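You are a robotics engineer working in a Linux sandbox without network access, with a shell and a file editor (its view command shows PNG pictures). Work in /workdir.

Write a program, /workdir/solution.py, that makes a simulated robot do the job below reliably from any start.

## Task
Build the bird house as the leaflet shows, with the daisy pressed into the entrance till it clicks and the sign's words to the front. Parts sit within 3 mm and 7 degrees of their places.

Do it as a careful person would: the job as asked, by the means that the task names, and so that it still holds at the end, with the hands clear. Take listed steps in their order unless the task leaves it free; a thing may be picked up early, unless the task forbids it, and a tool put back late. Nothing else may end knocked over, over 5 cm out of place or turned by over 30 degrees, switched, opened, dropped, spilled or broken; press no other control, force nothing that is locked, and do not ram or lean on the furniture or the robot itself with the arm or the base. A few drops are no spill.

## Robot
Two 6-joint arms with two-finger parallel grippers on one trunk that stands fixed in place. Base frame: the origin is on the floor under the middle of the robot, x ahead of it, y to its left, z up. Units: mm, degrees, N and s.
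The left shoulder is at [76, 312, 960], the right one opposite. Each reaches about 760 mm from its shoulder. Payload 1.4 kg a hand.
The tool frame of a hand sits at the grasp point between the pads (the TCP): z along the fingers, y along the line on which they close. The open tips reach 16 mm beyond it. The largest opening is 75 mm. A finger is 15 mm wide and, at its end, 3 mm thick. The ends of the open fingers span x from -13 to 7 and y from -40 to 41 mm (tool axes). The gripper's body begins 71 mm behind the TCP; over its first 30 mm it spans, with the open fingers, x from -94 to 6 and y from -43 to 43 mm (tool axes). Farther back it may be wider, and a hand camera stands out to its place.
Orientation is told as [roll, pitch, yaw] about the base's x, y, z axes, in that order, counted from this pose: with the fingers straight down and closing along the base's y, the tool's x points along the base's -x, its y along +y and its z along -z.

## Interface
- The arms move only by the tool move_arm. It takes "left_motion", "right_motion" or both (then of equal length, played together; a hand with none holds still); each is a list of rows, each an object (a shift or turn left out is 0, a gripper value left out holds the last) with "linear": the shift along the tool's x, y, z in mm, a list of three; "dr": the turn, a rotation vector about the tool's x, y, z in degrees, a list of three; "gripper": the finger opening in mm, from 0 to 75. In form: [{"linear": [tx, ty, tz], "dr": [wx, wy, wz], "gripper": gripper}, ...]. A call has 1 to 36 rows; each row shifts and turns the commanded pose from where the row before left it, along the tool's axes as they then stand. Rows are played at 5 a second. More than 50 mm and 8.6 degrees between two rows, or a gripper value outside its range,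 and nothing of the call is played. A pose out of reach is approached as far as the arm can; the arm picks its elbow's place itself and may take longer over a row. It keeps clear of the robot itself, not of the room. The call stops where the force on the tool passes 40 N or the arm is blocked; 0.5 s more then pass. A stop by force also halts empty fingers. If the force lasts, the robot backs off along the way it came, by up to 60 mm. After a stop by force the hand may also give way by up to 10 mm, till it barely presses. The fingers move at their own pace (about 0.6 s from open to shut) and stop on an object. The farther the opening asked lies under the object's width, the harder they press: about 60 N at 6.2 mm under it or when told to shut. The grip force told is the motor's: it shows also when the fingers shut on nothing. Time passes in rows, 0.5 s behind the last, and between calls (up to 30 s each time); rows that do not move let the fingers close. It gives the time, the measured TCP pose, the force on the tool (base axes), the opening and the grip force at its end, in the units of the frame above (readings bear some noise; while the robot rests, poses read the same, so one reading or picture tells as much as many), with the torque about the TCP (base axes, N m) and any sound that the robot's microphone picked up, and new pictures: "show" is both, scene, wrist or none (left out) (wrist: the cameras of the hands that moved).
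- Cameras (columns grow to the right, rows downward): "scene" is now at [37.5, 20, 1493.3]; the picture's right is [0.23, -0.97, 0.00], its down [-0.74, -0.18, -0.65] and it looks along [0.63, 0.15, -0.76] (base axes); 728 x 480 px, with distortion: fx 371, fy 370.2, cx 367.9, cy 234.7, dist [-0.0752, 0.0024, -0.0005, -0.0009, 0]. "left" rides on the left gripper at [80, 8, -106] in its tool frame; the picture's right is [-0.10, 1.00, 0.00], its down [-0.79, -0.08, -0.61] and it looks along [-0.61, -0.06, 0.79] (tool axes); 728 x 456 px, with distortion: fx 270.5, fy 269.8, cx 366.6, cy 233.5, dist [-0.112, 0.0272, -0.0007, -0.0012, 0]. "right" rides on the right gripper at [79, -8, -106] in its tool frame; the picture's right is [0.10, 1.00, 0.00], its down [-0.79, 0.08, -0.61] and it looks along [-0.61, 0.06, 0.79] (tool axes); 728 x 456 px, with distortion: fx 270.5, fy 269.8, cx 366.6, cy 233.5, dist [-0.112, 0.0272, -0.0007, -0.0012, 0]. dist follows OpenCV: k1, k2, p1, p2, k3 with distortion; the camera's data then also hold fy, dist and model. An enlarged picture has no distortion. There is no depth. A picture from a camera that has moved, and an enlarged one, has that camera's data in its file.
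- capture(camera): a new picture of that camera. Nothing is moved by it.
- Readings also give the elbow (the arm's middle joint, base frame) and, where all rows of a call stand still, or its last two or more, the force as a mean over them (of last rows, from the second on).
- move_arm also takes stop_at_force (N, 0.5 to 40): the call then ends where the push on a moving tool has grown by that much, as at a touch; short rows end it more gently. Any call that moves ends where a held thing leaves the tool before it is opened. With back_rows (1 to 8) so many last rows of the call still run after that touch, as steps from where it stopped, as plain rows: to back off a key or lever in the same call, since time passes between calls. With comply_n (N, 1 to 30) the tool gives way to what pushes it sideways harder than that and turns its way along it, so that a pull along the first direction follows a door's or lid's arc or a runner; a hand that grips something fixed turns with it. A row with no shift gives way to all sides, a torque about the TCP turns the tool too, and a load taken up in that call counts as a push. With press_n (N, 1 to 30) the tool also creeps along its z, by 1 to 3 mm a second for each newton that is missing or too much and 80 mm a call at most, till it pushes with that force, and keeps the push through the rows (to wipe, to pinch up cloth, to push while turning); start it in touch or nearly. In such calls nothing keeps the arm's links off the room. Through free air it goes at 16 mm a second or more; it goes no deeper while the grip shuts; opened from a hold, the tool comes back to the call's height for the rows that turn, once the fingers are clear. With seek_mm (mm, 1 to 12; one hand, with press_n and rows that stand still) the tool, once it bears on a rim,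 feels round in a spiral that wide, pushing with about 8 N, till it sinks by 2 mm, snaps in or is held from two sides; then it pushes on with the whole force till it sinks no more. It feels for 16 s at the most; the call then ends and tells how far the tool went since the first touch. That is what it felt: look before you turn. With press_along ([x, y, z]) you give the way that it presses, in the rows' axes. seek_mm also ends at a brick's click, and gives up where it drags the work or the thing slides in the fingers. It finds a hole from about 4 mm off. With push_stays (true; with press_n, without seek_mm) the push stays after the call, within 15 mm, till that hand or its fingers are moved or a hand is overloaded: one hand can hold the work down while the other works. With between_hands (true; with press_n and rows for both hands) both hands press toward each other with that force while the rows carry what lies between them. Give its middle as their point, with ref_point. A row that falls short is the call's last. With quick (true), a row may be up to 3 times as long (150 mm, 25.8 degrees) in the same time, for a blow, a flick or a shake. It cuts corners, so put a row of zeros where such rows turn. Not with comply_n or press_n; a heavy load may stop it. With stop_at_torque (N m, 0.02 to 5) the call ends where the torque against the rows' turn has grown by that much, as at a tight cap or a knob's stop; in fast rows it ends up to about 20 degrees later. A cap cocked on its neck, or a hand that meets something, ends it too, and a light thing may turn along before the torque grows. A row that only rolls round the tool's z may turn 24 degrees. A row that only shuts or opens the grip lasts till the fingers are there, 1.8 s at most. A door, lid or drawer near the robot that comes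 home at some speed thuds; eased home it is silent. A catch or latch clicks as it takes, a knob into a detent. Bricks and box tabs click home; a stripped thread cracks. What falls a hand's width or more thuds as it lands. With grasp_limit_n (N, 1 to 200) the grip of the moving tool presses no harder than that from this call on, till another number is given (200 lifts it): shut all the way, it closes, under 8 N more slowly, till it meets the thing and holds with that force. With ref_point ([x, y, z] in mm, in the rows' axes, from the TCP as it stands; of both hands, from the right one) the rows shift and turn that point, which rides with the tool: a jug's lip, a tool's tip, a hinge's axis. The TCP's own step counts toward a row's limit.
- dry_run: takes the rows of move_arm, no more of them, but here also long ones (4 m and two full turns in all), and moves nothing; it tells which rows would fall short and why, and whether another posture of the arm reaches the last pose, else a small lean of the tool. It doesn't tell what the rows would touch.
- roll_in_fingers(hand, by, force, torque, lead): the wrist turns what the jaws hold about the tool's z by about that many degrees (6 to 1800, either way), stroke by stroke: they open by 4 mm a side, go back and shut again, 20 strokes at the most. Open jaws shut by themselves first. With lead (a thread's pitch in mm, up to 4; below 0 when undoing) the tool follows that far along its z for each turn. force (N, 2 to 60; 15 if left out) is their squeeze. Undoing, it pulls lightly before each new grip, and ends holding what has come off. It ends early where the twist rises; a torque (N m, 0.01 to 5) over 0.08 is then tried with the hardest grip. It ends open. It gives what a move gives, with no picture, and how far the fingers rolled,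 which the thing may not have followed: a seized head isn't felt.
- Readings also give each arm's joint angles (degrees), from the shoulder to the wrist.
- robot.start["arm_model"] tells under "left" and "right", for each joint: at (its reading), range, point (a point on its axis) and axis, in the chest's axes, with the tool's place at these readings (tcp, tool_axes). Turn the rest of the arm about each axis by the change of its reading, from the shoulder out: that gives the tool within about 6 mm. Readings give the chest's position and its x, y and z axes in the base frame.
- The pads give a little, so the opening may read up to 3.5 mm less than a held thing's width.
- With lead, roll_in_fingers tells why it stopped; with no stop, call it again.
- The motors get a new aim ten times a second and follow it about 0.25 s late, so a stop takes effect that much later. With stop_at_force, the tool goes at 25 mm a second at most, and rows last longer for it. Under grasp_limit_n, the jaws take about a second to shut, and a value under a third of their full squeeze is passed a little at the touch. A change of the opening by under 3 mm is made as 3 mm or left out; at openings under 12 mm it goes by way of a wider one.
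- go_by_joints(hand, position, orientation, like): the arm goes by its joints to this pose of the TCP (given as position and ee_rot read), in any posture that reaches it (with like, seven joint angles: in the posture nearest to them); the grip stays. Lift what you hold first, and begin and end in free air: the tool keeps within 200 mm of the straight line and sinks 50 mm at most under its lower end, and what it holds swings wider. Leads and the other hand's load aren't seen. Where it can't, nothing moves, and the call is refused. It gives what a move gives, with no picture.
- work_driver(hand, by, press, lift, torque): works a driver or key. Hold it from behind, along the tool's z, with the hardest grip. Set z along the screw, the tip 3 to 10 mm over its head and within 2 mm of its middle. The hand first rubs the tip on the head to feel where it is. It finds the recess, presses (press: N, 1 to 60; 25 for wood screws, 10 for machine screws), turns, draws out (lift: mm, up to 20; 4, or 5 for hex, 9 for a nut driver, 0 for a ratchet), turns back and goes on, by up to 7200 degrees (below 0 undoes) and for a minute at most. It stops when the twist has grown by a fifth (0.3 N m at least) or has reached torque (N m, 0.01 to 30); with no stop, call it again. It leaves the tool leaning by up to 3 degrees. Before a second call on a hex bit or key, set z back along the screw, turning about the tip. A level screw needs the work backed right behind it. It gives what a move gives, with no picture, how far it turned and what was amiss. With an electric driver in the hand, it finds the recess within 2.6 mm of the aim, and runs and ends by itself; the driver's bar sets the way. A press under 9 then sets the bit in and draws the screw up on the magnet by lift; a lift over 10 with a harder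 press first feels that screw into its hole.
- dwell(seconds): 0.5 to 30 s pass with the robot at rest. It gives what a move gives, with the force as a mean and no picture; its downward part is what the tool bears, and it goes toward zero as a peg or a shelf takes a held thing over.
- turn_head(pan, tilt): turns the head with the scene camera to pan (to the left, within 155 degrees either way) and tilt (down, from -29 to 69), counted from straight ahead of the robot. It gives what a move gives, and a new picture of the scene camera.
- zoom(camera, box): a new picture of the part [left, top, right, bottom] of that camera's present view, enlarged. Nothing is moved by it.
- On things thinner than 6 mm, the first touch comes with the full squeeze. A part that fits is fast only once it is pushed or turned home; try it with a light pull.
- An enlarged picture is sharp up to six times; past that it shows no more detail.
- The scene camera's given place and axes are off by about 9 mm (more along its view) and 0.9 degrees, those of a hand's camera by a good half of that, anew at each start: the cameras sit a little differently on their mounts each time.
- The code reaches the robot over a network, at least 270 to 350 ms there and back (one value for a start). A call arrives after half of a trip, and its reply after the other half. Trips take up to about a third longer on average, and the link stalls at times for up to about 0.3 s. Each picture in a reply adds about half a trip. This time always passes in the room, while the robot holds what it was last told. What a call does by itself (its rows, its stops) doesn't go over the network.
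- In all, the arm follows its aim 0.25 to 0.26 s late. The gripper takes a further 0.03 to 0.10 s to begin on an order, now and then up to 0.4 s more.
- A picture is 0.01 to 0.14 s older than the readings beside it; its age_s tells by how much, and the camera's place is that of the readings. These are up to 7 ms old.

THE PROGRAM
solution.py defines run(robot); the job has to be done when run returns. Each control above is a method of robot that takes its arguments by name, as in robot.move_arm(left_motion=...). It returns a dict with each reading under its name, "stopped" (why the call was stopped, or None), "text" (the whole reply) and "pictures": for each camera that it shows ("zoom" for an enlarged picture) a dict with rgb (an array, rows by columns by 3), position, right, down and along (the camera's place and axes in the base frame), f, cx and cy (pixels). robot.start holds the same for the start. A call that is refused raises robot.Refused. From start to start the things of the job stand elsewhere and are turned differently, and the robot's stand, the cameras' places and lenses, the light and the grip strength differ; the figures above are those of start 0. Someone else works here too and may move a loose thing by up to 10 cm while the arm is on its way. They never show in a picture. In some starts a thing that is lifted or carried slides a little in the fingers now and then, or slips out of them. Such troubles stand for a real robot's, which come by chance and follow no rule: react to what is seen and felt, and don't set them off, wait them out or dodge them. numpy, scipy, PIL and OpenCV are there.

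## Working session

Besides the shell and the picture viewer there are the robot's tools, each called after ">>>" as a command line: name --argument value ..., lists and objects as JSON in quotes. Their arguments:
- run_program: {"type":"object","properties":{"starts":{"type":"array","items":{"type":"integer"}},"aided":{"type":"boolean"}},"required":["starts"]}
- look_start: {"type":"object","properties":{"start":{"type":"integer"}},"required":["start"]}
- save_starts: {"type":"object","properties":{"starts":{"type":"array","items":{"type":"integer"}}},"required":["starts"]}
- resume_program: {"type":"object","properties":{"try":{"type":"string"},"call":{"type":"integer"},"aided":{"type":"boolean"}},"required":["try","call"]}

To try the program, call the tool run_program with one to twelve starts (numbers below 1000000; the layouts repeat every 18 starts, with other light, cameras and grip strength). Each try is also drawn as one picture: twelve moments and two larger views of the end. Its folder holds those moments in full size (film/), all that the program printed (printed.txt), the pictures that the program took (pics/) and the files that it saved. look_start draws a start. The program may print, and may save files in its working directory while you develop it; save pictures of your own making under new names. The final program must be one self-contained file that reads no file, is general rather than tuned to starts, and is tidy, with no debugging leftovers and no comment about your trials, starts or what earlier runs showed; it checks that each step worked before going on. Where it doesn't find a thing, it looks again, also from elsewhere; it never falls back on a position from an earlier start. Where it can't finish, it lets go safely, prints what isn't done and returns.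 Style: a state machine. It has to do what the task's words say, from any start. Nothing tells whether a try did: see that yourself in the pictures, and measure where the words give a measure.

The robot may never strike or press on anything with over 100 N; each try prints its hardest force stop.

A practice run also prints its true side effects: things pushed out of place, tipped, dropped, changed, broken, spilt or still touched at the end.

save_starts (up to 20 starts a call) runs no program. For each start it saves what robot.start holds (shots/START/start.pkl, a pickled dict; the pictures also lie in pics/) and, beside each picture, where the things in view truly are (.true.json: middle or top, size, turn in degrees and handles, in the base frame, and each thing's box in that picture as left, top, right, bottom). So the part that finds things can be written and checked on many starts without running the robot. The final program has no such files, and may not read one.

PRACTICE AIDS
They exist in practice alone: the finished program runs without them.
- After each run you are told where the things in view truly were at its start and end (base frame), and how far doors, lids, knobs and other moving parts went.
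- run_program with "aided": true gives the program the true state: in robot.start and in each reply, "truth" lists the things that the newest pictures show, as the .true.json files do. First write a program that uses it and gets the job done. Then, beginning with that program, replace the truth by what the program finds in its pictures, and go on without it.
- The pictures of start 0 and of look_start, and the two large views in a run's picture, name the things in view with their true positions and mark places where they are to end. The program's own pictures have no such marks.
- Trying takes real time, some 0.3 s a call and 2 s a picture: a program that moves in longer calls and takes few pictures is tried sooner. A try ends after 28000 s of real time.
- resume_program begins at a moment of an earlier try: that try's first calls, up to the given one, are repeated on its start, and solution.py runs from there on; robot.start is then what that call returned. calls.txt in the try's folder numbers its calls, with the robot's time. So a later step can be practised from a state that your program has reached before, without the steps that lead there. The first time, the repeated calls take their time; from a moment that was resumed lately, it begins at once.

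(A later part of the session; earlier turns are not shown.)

View /workdir/runs/032_start121/film.png

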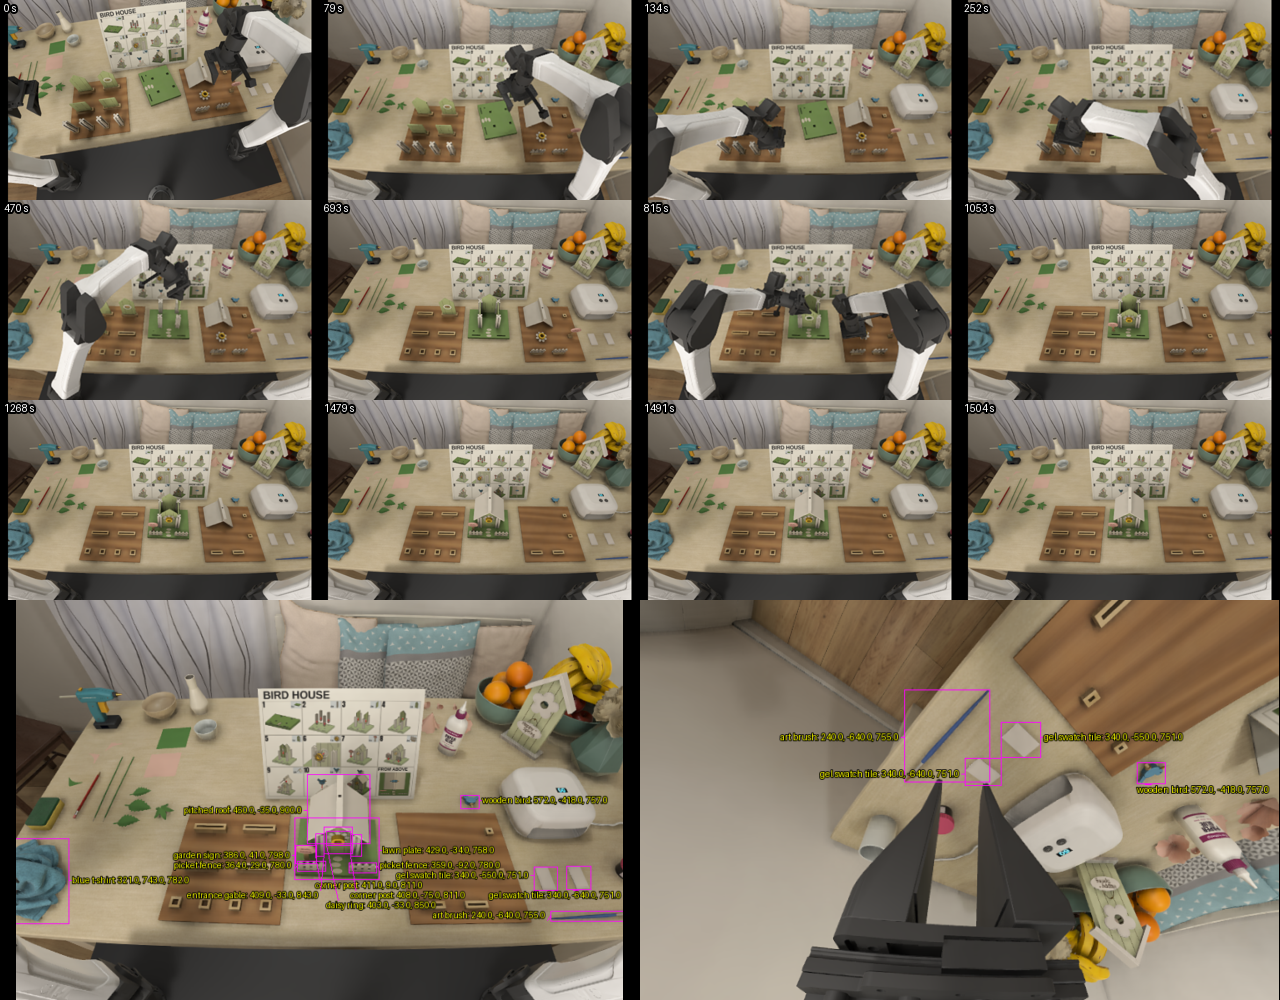

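```bash
cd /workdir && wc -l src/*.py && cat src/c_parts.py
```

```text
   233 src/a_geometry.py
   243 src/b_vision.py
   208 src/c_parts.py
   312 src/d_arm.py
   216 src/e_plan.py
   434 src/f_scene.py
   512 src/g_hand.py
   233 src/h_job.py
  2391 total


# ---------------------------------------------------------------- the kit
# Each part has x to its right and y to its back, and its origin where it bears on what carries it.

def mirrored(half):
    """A whole outline from its right half, which is listed from the bottom up."""
    return list(half) + [(-x, z) for x, z in half[::-1] if x]


def peg(width, thick, length, taper=0.8):
    return slab(mirrored([(width / 2 - taper, -length), (width / 2, 2.5 - length), (width / 2, 0)]), thick)


def on_faces(outline, thick):
    return [mark(outline, side * thick / 2, UPRIGHT) for side in (-1, 1)]


POST_HOLES = [(42, 64), (-42, 64), (42, -20), (-42, -20)]
PLATE = Shape([block(200, 160, -16, 0)],
              [mark(rectangle(13, 13, x, y), 0) for x, y in POST_HOLES]
              + [mark(rectangle(41, 5, x, -68), 0) for x in (-60, 60)] + [mark(rectangle(9, 5, -73.5, -46), 0)]
              + [mark(oval(24, 13, x, y, 20), 0) for x, y in ((2, -38), (-2, -54), (2, -70))])

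POST_SIDE = np.array([(10, -10, 0), (10, -2.6, 0), (5.7, -2.6, 0), (5.7, 2.6, 0), (10, 2.6, 0)])
POST = Shape([Prism(np.concatenate([apply(turn(Z * 90 * k), POST_SIDE)[:, :2] for k in range(4)]), 0, 100),
              peg(12, 12, 11)], (), 2.5)
WALL = Shape([slab(mirrored([(34, 0), (35.5, 3), (35.5, 97), (34, 100)]), 4)], (), 2.5)
GABLE_OUTLINE = mirrored([(34, 0), (35.5, 3), (35.5, 119), (0, 154)])
GABLE = Shape([slab(GABLE_OUTLINE, 4)], (), 2.5)
ENTRANCE_HEIGHT = 84
ENTRANCE = Shape([slab(GABLE_OUTLINE, 4)],
                 [rim for size in (25, 28, 39) for rim in on_faces(oval(size, size, 0, ENTRANCE_HEIGHT), 4)], 2.5)
PICKET = np.array(mirrored([(5, 0), (5, 33), (0, 40)]))
FENCE = Shape([slab(PICKET + (x, 0), 5) for x in (-24, -8, 8, 24)]
              + [block(64, 4, low, low + 7) for low in (0, 20)] + [peg(40, 4, 11)], (), 1.5)
SIGN = Shape([peg(8, 4, 11.5), block(15, 11, 0, 4), block(12, 4, 4, 46), slab(oval(48, 32, 0, 60), 6)], (), 1.5)
BIRD = Shape([Prism(oval(4, 4, corners=16), -11.5, -10), Prism(oval(6, 6, corners=16), -10, 0),
              Prism(oval(12, 12, corners=16), 0, 3.6, fillet=0.3), slab(oval(30, 22, 0, 13.9), 14, fillet=2),
              slab(oval(14, 14, 11.4, 26.7), 12, fillet=1.2),
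              slab([(17.5, 24.1), (25.5, 26.5), (17.5, 29.3)], 4, fillet=0.3),
              slab([(-12.4, 12.9), (-7.4, 20.1), (-23.2, 31.3), (-28.3, 24.1)], 6, fillet=0.8)],
             on_faces(oval(2.4, 2.4, 12.9, 28.6, 8), 12), 1.2)
PETAL = oval(16, 12.4, 19.3, 0, 16)
DAISY = Shape([Prism(ring(24, 17), -9, 0), Prism(ring(30, 17), 0, 15)]
              + [Prism(PETAL, 0, 3, turn(Z * 45 * k)) for k in range(8)], (), 1.5)
ROOF_SLOPE = [(0, 0), (66, -66), (69.5, -62.5), (3.5, 3.5)]
ROOF = Shape([slab(ROOF_SLOPE, 120), slab([(-x, z) for x, z in ROOF_SLOPE[::-1]], 120), block(14, 122, 2, 26),
              block(12, 78, -17.5, -4)], [mark(rectangle(6.7, 6.7), 26)])

BOARD = Shape([block(280, 300, -6, 0)], (), 6)
TABLE_TOP, BOARD_TOP, PLATE_TOP = 750.0, 756.0, 766.0

# Colours, as the two contrasts of View.tones less those of the table.
LAWN, BROWN, GREEN, WHITE = (0.47, 0.17), (-0.39, 0.32), (0.2, 0.14), (0.03, -0.09)
PINK, BLUE, YELLOW = (-0.3, 0.0), (0.6, -0.5), (-0.22, 0.8)


@dataclasses.dataclass(eq=False)
class Grasp:
    """The hand's pose in a part's frame, and the part's width between the fingers; low ones touch the table."""
    hand: np.ndarray
    width: float
    tilt: float = 0.0
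    cost: float = 0.0
    low: bool = False

    def shortfall(self, sink):
        """How far short of home the part has to be let go, because the fingers would meet its guides."""
        tips = apply(self.hand, [(-6, 0, 16), (6, 0, 16)])[:, 2].min()
        return max(0.0, sink + 3 - tips) if self.width > 66 else 0.0


def grasps(point, closing, width, depth=6.0, cost=0.0, turns=(0, 180), tilts=range(-120, 121, 10)):
    """Ways for the hand to hold a point of a part, at many tilts; closing is the heading of the closing line."""
    return [Grasp(tool_pose(point, closing - 90 + flip, tilt) @ shift(0, 0, -depth), width, tilt, cost)
            for flip in turns for tilt in tilts]


def tip_grasps(point, width, thick, cost, turns=(0, 180)):
    """Ways to hold a part across its width with the fingers' corners alone, as it lies on one of its faces."""
    found = []
    for flip, side, slant in itertools.product(turns, (-1, 1), range(-50, 51, 10)):
        tilt, down = side * (90 - slant), apply(turn(Z * (flip - 90)), side * X)
        hand = tool_pose(point, flip - 90, tilt) @ shift(side * 3.5 * np.sign(slant), 0, -13.5)
        lowest = ((apply(hand, [(-6, 0, 16), (6, 0, 16)]) - point) @ down).max()
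        found.append(Grasp(shift(down * (thick / 2 - 1.7 - lowest)) @ hand, width, tilt, cost, True))
    return found


def ranked(holds, tilt, leeway=30):
    """The grasps, with a cost for straying from a tilt, best first."""
    return sorted((dataclasses.replace(g, cost=g.cost + (abs(g.tilt - tilt) / leeway) ** 1.5) for g in holds),
                  key=lambda g: g.cost)


def hull(*solids):
    return Shape(solids, (), 9)


def lying(height, middle, sides=(90, -90)):
    """A part's poses on its faces, about the point of the table under its middle."""
    return [shift(0, 0, height) @ turn(X * side) @ shift(0, 0, -middle) for side in sides]


class Kind:
    """A kind of part.

    shape, solid: its look and its rough solid. patch: the piece of it that has the colour.
    twins: in how many turns about its z it is the same. rests: its poses on a flat top.
    mouth: its points that first meet its place, sink mm before it is home. slack: how far these may be off in x and y.
    wobble: how far it may sit off its place (mm and degrees). push: the most force with which it is put in.
    holds: its grasps. tilt: the hand's tilt that suits it best. rolls: whether it may roll between the fingers.
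    """

    def __init__(self, name, shape, solid, colour, twins, rests, mouth, sink, slack, wobble, holds, tilt=25,
                 patch=None, rolls=False, push=8):
        self.rolls, self.push = rolls, push
        self.name, self.shape, self.solid, self.colour, self.rests = name, shape, solid, colour, rests
        self.mouth, self.sink, self.slack, self.wobble = np.array(mouth, float), sink, np.array(slack), wobble
        self.twins = [turn(Z * 360 * k / twins) for k in range(twins)]
        self.grasps = ranked(holds, tilt)
        self.balls = np.c_[solid.points, np.zeros(len(solid.points))]
        self.patch = solid if patch is None else hull(*shape.solids[patch])


PEG_WOBBLE, PANEL_WOBBLE = (0.5, 0.5, 0.5, 1, 1, 3), (0.8, 0.6, 0.5, 1, 0.8, 1)
PANEL_MOUTH = [(-34, 0, 0), (34, 0, 0)]
GABLE_SOLID = hull(slab(mirrored([(35.5, 0), (35.5, 119), (0, 154)]), 4))


def gable_grasps(turns):
    return (grasps((0, 0, 112), 0, 71, 9, 0, turns) + grasps((0, 0, 126), 90, 4, 6, 4, turns)
            + grasps((0, 0, 112), 90, 4, 6, 4.2, turns) + tip_grasps((0, 0, 112), 71, 4, 4, turns))


A_POST = Kind("post", POST, hull(block(20, 20, 0, 100), block(12, 12, -11, 0)), WHITE, 4,
              lying(10, 50, (90,)) + [shift(0, 0, 11)], [(0, 0, -11)], 11, (0.5, 0.5), PEG_WOBBLE,
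              grasps((0, 0, 80), 90, 20, 3, turns=(0,)) + grasps((0, 0, 80), 90, 20, 11, 2, (0,)))
A_WALL = Kind("side wall", WALL, hull(block(71, 4, 0, 100)), GREEN, 2,
              lying(2, 50, (90,)), PANEL_MOUTH, 100, (1.3, 0.45), PANEL_WOBBLE,
              grasps((0, 0, 90), 0, 71, 9, 0, (0,), range(-60, 61, 5)) + grasps((0, 0, 82), 90, 4, 6, 4, (0,))
              + grasps((0, 0, 89), 90, 4, 6, 4.4, (0,)) + grasps((-12, 0, 87), 90, 4, 6, 4.8)
              + tip_grasps((0, 0, 85), 71, 4, 4, (0,)), push=4)
A_GABLE = Kind("plain gable", GABLE, GABLE_SOLID, GREEN, 2,
               lying(2, 70, (90,)), PANEL_MOUTH, 100, (1.3, 0.45), PANEL_WOBBLE, gable_grasps((0,)), push=4)
AN_ENTRANCE = Kind("entrance gable", ENTRANCE, GABLE_SOLID, GREEN, 1,
                   lying(2, 70), PANEL_MOUTH, 100, (1.3, 0.45), PANEL_WOBBLE, gable_grasps((0, 180)), push=4)
A_DAISY = Kind("daisy", DAISY, hull(Prism(oval(24, 24, corners=8), -9, 0), Prism(oval(55, 55, corners=12), 0, 2),
                                    Prism(oval(30, 30, corners=24), 0, 15)), YELLOW, 8,
               [shift(0, 0, 9), shift(0, 0, 15) @ turn(X * 180)], [(0, 0, -9)], 9, (0.5, 0.5), PEG_WOBBLE,
               [g for closing in (0, 15, 30) for g in grasps((0, 0, 9.7), closing, 30, 12, turns=(0,))], 0,
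               slice(1, 2), True)
A_SIGN = Kind("sign", SIGN, hull(block(8, 4, -11.5, 0), block(15, 11, 0, 4), block(12, 4, 4, 46),
                                 slab(oval(48, 32, 0, 60, 12), 6)), PINK, 1,
              lying(4.3, 35), [(0, 0, -11.5)], 11.5, (0.7, 0.4), PEG_WOBBLE,
              grasps((0, 0, 60), 90, 6, 6, 1) + grasps((-12, 0, 63), 90, 6, 6, 1.2) + grasps((0, 0, 60), 0, 48, 5)
              + tip_grasps((0, 0, 60), 48, 6, 4), patch=slice(3, 4))
A_FENCE = Kind("fence", FENCE, hull(block(64, 5, 0, 27), block(58, 5, 27, 40), block(40, 4, -11, 0)), WHITE, 2,
               lying(2.5, 15, (90,)), [(-19, 0, -11), (19, 0, -11)], 11, (0.7, 0.4), (0.5, 0.5, 0.5, 2, 0.5, 1),
               grasps((0, 0, 24), 90, 5, 6, 0.5, (0,)) + grasps((0, 0, 23.5), 0, 64, 7, 0, (0,), range(-60, 61, 5))
               + [g for x in (12, 22) for g in grasps((x, 0, 26), 90, 5, 8, 0.5 + x / 40)]
               + tip_grasps((0, 0, 23.5), 64, 5, 4, (0,)))
A_ROOF = Kind("roof", ROOF, hull(*ROOF.solids), WHITE, 2,
              [shift(0, 0, 66)], [(0, -39, -17.5), (0, 39, -17.5)], 17.5, (2.0, 0.7), (1, 1, 1, 1.5, 2, 1.5),
              grasps((0, 0, 13), 0, 14, 11, turns=(0,)), push=0)
A_BIRD = Kind("bird", BIRD, hull(block(6, 6, -11, 0), block(12, 12, 0, 4), slab(oval(30, 21, 0, 14, 8), 14),
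                                 block(14, 12, 20, 34, 12), block(53, 6, 22, 30, -1)), BLUE, 1,
              [shift(0, 0, 11.5)] + lying(7, 14), [(0, 0, -11.5)], 11.5, (0.5, 0.5), (0.5, 0.5, 0.5, 2, 2, 4),
              grasps((0, 0, 15), 90, 14, 8) + grasps((-1.2, 0, 25.5), 0, 53, 7, 1.0)
              + tip_grasps((-1.2, 0, 25.5), 53, 14, 2), patch=slice(3, 7), rolls=True, push=0)
PANELS = (A_WALL, A_GABLE, AN_ENTRANCE)
CROWN = (A_ROOF, A_BIRD)  # these sway along the ridge with the loose gables that carry them

# Grasps of parts that are built in: to steady the gable, and to set the roof or a post right.
STEADYING = ranked(grasps((0, 0, 131), 90, 4), 70, 15)
RIGHTING = {A_ROOF: ranked(grasps((0, -38, 15), 0, 14, 11), 25), A_POST: A_POST.grasps}

# The leaflet's steps: each part, its place on the plate, and the earlier steps whose parts guide it there.
Step = collections.namedtuple("Step", "kind slot guides")
STEPS = [Step(A_POST, shift(x, y, 0), ()) for x, y in POST_HOLES] + [
    Step(A_WALL, standing(42, 22, 0, 90), (2, 0)), Step(A_WALL, standing(-42, 22, 0, 90), (3, 1)),
    Step(A_GABLE, shift(0, 64, 0), (1, 0)), Step(AN_ENTRANCE, shift(0, -20, 0), (3, 2)),
    Step(A_DAISY, shift(0, -22, ENTRANCE_HEIGHT) @ UPRIGHT, (7,)), Step(A_SIGN, shift(-73.5, -46, 0), ()),
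    Step(A_FENCE, shift(-60, -68, 0), ()), Step(A_FENCE, shift(60, -68, 0), ()),
    Step(A_ROOF, shift(0, 22, 154), (7, 6)), Step(A_BIRD, shift(0, 22, 180), (12,))]
ROOF_STEP = 12

# The holders on the two boards: the part that each carries, its place, its hole's width and depth, and its height.
HOLDERS = {"left": [(A_POST, (x, -110, 12), (13, 13, 12)) for x in (105, 35, -35, -105)]
           + [(A_WALL, (x, -20, 0), (73, 5, 20)) for x in (65, -65)]
           + [(A_GABLE, (-65, 90, 0), (73, 5, 20)), (AN_ENTRANCE, (65, 90, 0), (73, 5, 20))],
           "right": [(A_SIGN, (95, -30, 12), (9, 5, 12)), (A_BIRD, (100, 85, 12), (6.4, 6.4, 12))]
           + [(A_FENCE, (x, -110, 12), (41, 5, 12)) for x in (-85, 15)]}


def holder(place, size):
    (x, y, _), (w, d, h) = place, size
    return Shape([block(w + 12, d + 12, 0, h, x, y)],
                 [mark(rectangle(w, d, x, y), h), mark(rectangle(w + 12.2, d + 12.2, x, y), 0.1)], 1.5)


def board(holders):
    shapes = [holder(place, size) for _, place, size in holders]
    return Shape(BOARD.solids + [shape.solids[0] for shape in shapes], sum((shape.marks for shape in shapes), []), 5)


BOARDS = {side: board(holders) for side, holders in HOLDERS.items()}
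```

```bash
cd /workdir && cat src/h_job.py
```

```text
# ---------------------------------------------------------------- the job

PATIENCE = 24  # surveys and setbacks in a row that bring the house no further
GRACE = 6  # so many more serve to put a held part away


class Job:
    """The state machine: each state is a method that gives the next one."""

    def __init__(self, robot):
        self.link = Link(robot)
        self.scene = Scene(self.link)
        self.hands = [Hand(self.link, name, self.scene) for name in ("left", "right")]
        for hand, other in zip(self.hands, self.hands[::-1]):
            hand.other = other
        self.unready = list(self.hands)
        self.part = self.plan = self.steadying = self.righting = self.base = None
        self.fruitless, self.fewest_open, self.leeway = 0, len(STEPS), 1.0

    def run(self, state):
        while state:
            try:
                state = state()
            except Trouble as trouble:
                print(f"Setback: {trouble}.")
                self.fruitless += 1
                state = self.recover if self.fruitless < PATIENCE + GRACE else self.give_up

    @property
    def holder(self):
        return next((hand for hand in self.hands if hand.part), None)

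    def survey(self):
        self.fruitless, self.plan = self.fruitless + 1, None
        if self.fruitless > PATIENCE + (GRACE if self.holder else 0):
            return self.give_up
        for hand in self.hands:
            hand.park()
        self.scene.survey()
        return self.take_bearings if self.unready else self.choose

    def take_bearings(self):
        self.unready[0].take_bearings()
        self.unready.pop(0).park()
        self.scene.origin = np.mean([hand.errors[12:15] for hand in self.hands], 0)
        return self.take_bearings if self.unready else self.survey

    def choose(self):
        """Picks the next step of the leaflet, the part for it and the way to get it there."""
        scene, steps = self.scene, self.scene.open_steps()
        if len(steps) < self.fewest_open:
            self.fruitless, self.fewest_open = 0, len(steps)
        self.righting = None if self.holder or self.fruitless > PATIENCE / 2 else self.plan_righting()
        if self.righting:
            return self.set_right
        if not steps:
            return self.finish
        kind, held = STEPS[steps[0]].kind, self.holder and [self.holder.part]
        if held and (held[0].kind is not kind or self.holder.setbacks > 2 or self.fruitless > PATIENCE):
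            return self.stow
        can_shove = scene.astray() > 1 and not held and len(steps) < len(STEPS)
        if can_shove and steps[0] <= 4 and scene.astray() > self.leeway:
            return self.turn_plate
        goal = scene.slot(steps[0])
        if len(steps) == len(STEPS):
            goal = min(map(scene.slot, (2, 3)), key=lambda place: norm(place.pose[:3, 3] - self.hands[0].shoulder))
        parts = held or sorted((part for part in scene.standing() if part.kind is kind and part.step is None),
                               key=lambda part: norm(part.pose[:3, 3] - scene.bases["plate"][:3, 3]))
        if not parts:
            return self.search
        for planner in (self.plan_direct, self.plan_by_socket, self.plan_by_rest):
            for self.part in parts:
                self.plan = planner(self.part, goal)
                if self.plan:
                    return self.steady if held else self.pick
            if can_shove:
                return self.turn_plate
        if held:
            return self.stow
        raise Trouble(f"the {kind.name} cannot be brought to its place")

    def search(self):
        """Looks with the hands' cameras for parts that the head's camera does not show."""
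        for hand in self.hands:
            hand.look_around()
            hand.park()
        return self.survey

    def stow(self):
        """Gets rid of a held part that cannot go to its place now."""
        hand = self.holder
        self.part, room = hand.part, hand.room()
        stops = self.scene.rests(self.part) + (self.scene.holders(self.part.kind) if hand.setbacks < 5 else [])
        self.plan = min((direct_plan([hand], self.part, stop, room) for stop in stops), key=cost_of, default=None)
        if self.plan and hand.setbacks < 7:
            return self.carry
        hand.put_down()
        return self.survey

    def plan_direct(self, part, goal):
        hands = sorted(self.hands, key=lambda hand: norm(hand.shoulder - part.pose[:3, 3]))
        if part.kind is not A_DAISY:
            return direct_plan(hands, part, goal, hands[0].room(part))
        gable = self.scene.built(goal.guides[0])
        for hand in hands:
            helper = hand.other
            found = ways(helper, gable.kind, STEADYING, self.scene.pose_of(gable), Z, helper.room(gable), PICK_PLAY)
            for grasp in sorted(found, key=lambda grasp: grasp.cost + found[grasp].cost)[:3]:
                balls = arm_balls(helper, helper.solve([found[grasp].part @ grasp.hand])[0], hand_balls(12))[0]
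                if plan := direct_plan([hand], part, goal, Room(self.scene.obstacles(part), balls)):
                    self.steadying = gable, grasp, found[grasp]
                    return plan
        return None

    def plan_by_socket(self, part, goal):
        return detour_plan(self.hands, part, goal, self.scene.sockets(part, goal), self.hands[0].room(part))

    def plan_by_rest(self, part, goal):
        stops = self.scene.sockets(part, goal) + self.scene.rests(part)
        return detour_plan(self.hands, part, goal, stops, self.hands[0].room(part))

    def plan_righting(self):
        """A hand, and how it can set right a built-in part that is askew; or None."""
        for part, motion in self.scene.askew(min(1.4 + 0.25 * self.fruitless, TOLERANCE)):
            pose = self.scene.pose_of(part)
            options = [(grasp.cost + way.cost, hand, part, grasp, way, motion) for hand in self.hands for grasp, way
                       in ways(hand, part.kind, RIGHTING[part.kind], pose, Z, hand.room(part), PICK_PLAY).items()]
            if options:
                return min(options, key=lambda option: option[0])[1:]
        return None

    def set_right(self):
        hand, *how = self.righting
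        hand.set_right(*how)
        return self.survey

    @property
    def two_handed(self):
        return self.part.kind is A_DAISY and self.plan.goal.step is not None

    def turn_plate(self):
        scene = self.scene
        if scene.astray() < 4:
            self.leeway += 0.4
        strokes = [(stroke, hand, handle) for handle in map(scene.built, range(8)) if handle
                   for hand in self.hands if (stroke := hand.stroke(handle, scene.way_home()))]
        if not strokes:
            raise Trouble("the plate cannot be turned")
        stroke, hand, handle = min(strokes, key=lambda option: option[0][0])
        hand.shove(handle, *stroke[1:])
        return self.survey

    def pick(self):
        self.plan.arm.take(self.part, self.plan)
        return self.steady

    def steady(self):
        """The other hand takes hold of the gable into which the daisy is pressed."""
        if self.two_handed:
            self.plan.arm.other.grasp(*self.steadying)
        return self.carry

    def carry(self):
        self.base = self.plan.arm.carry(self.plan)
        return self.insert

    def insert(self):
        hand = self.plan.arm
        if not self.plan.goal.sink:
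            hand.lay_down(self.plan, self.base)
        elif self.two_handed:
            hand.press_home(hand.enter(self.plan, self.base))
            return self.release_both
        else:
            hand.push_home(hand.enter(self.plan, self.base), self.plan.goal.sink)
        return self.release

    def release(self):
        self.plan.arm.let_go(self.plan.grasp, self.plan.place)
        return self.check

    def release_both(self):
        """The click has told that the daisy is fast in the gable."""
        hand, goal = self.plan.arm, self.plan.goal
        hand.part, self.part.held, self.part.step, self.part.seat = None, False, goal.step, goal.slot
        hand.let_go(self.plan.grasp, self.plan.place)
        hand.other.let_go(*self.steadying[1:], PICK_PLAY)
        return self.survey

    def check(self):
        """Looks, from a second place if need be, whether the part sits as it should."""
        hand, part, goal = self.plan.arm, self.part, self.plan.goal
        seat = hand.sight_seat(part, self.plan)
        if seat is None or not seated(part.kind, goal.slot, seat):
            hand.step_back()
            seat = hand.sight_seat(part, self.plan)
        if seat is None:
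            raise Trouble(f"the {part.kind.name} is not to be seen in its place")
        self.scene.settle(part, goal, seat)
        if part.step != goal.step:
            raise Trouble(f"the {part.kind.name} does not sit right")
        return self.survey

    def recover(self):
        if self.holder:
            self.holder.setbacks += 1
            self.holder.taken_by.cost += 1.0
        elif self.plan:
            self.plan.grasp.cost += 1.5
        for hand in sorted(self.hands, key=lambda hand: not hand.part):
            hand.back_off()
        return self.survey

    def finish(self):
        undone = [STEPS[step].kind.name for step in self.scene.open_steps()]
        undone += [f"setting the {part.kind.name} straight" for part, _ in self.scene.askew(TOLERANCE)]
        print(f"Not done: {', '.join(undone)}." if undone else "The bird house is built.")

    def give_up(self):
        for hand in self.hands:
            for action in (hand.back_off, hand.park, *[hand.put_down, hand.park] * bool(hand.part)):
                try:
                    action()
                except Trouble as trouble:
                    print(f"While letting go: {trouble}.")
        return self.finish


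def run(robot):
    job = Job(robot)
    job.run(job.survey)
```

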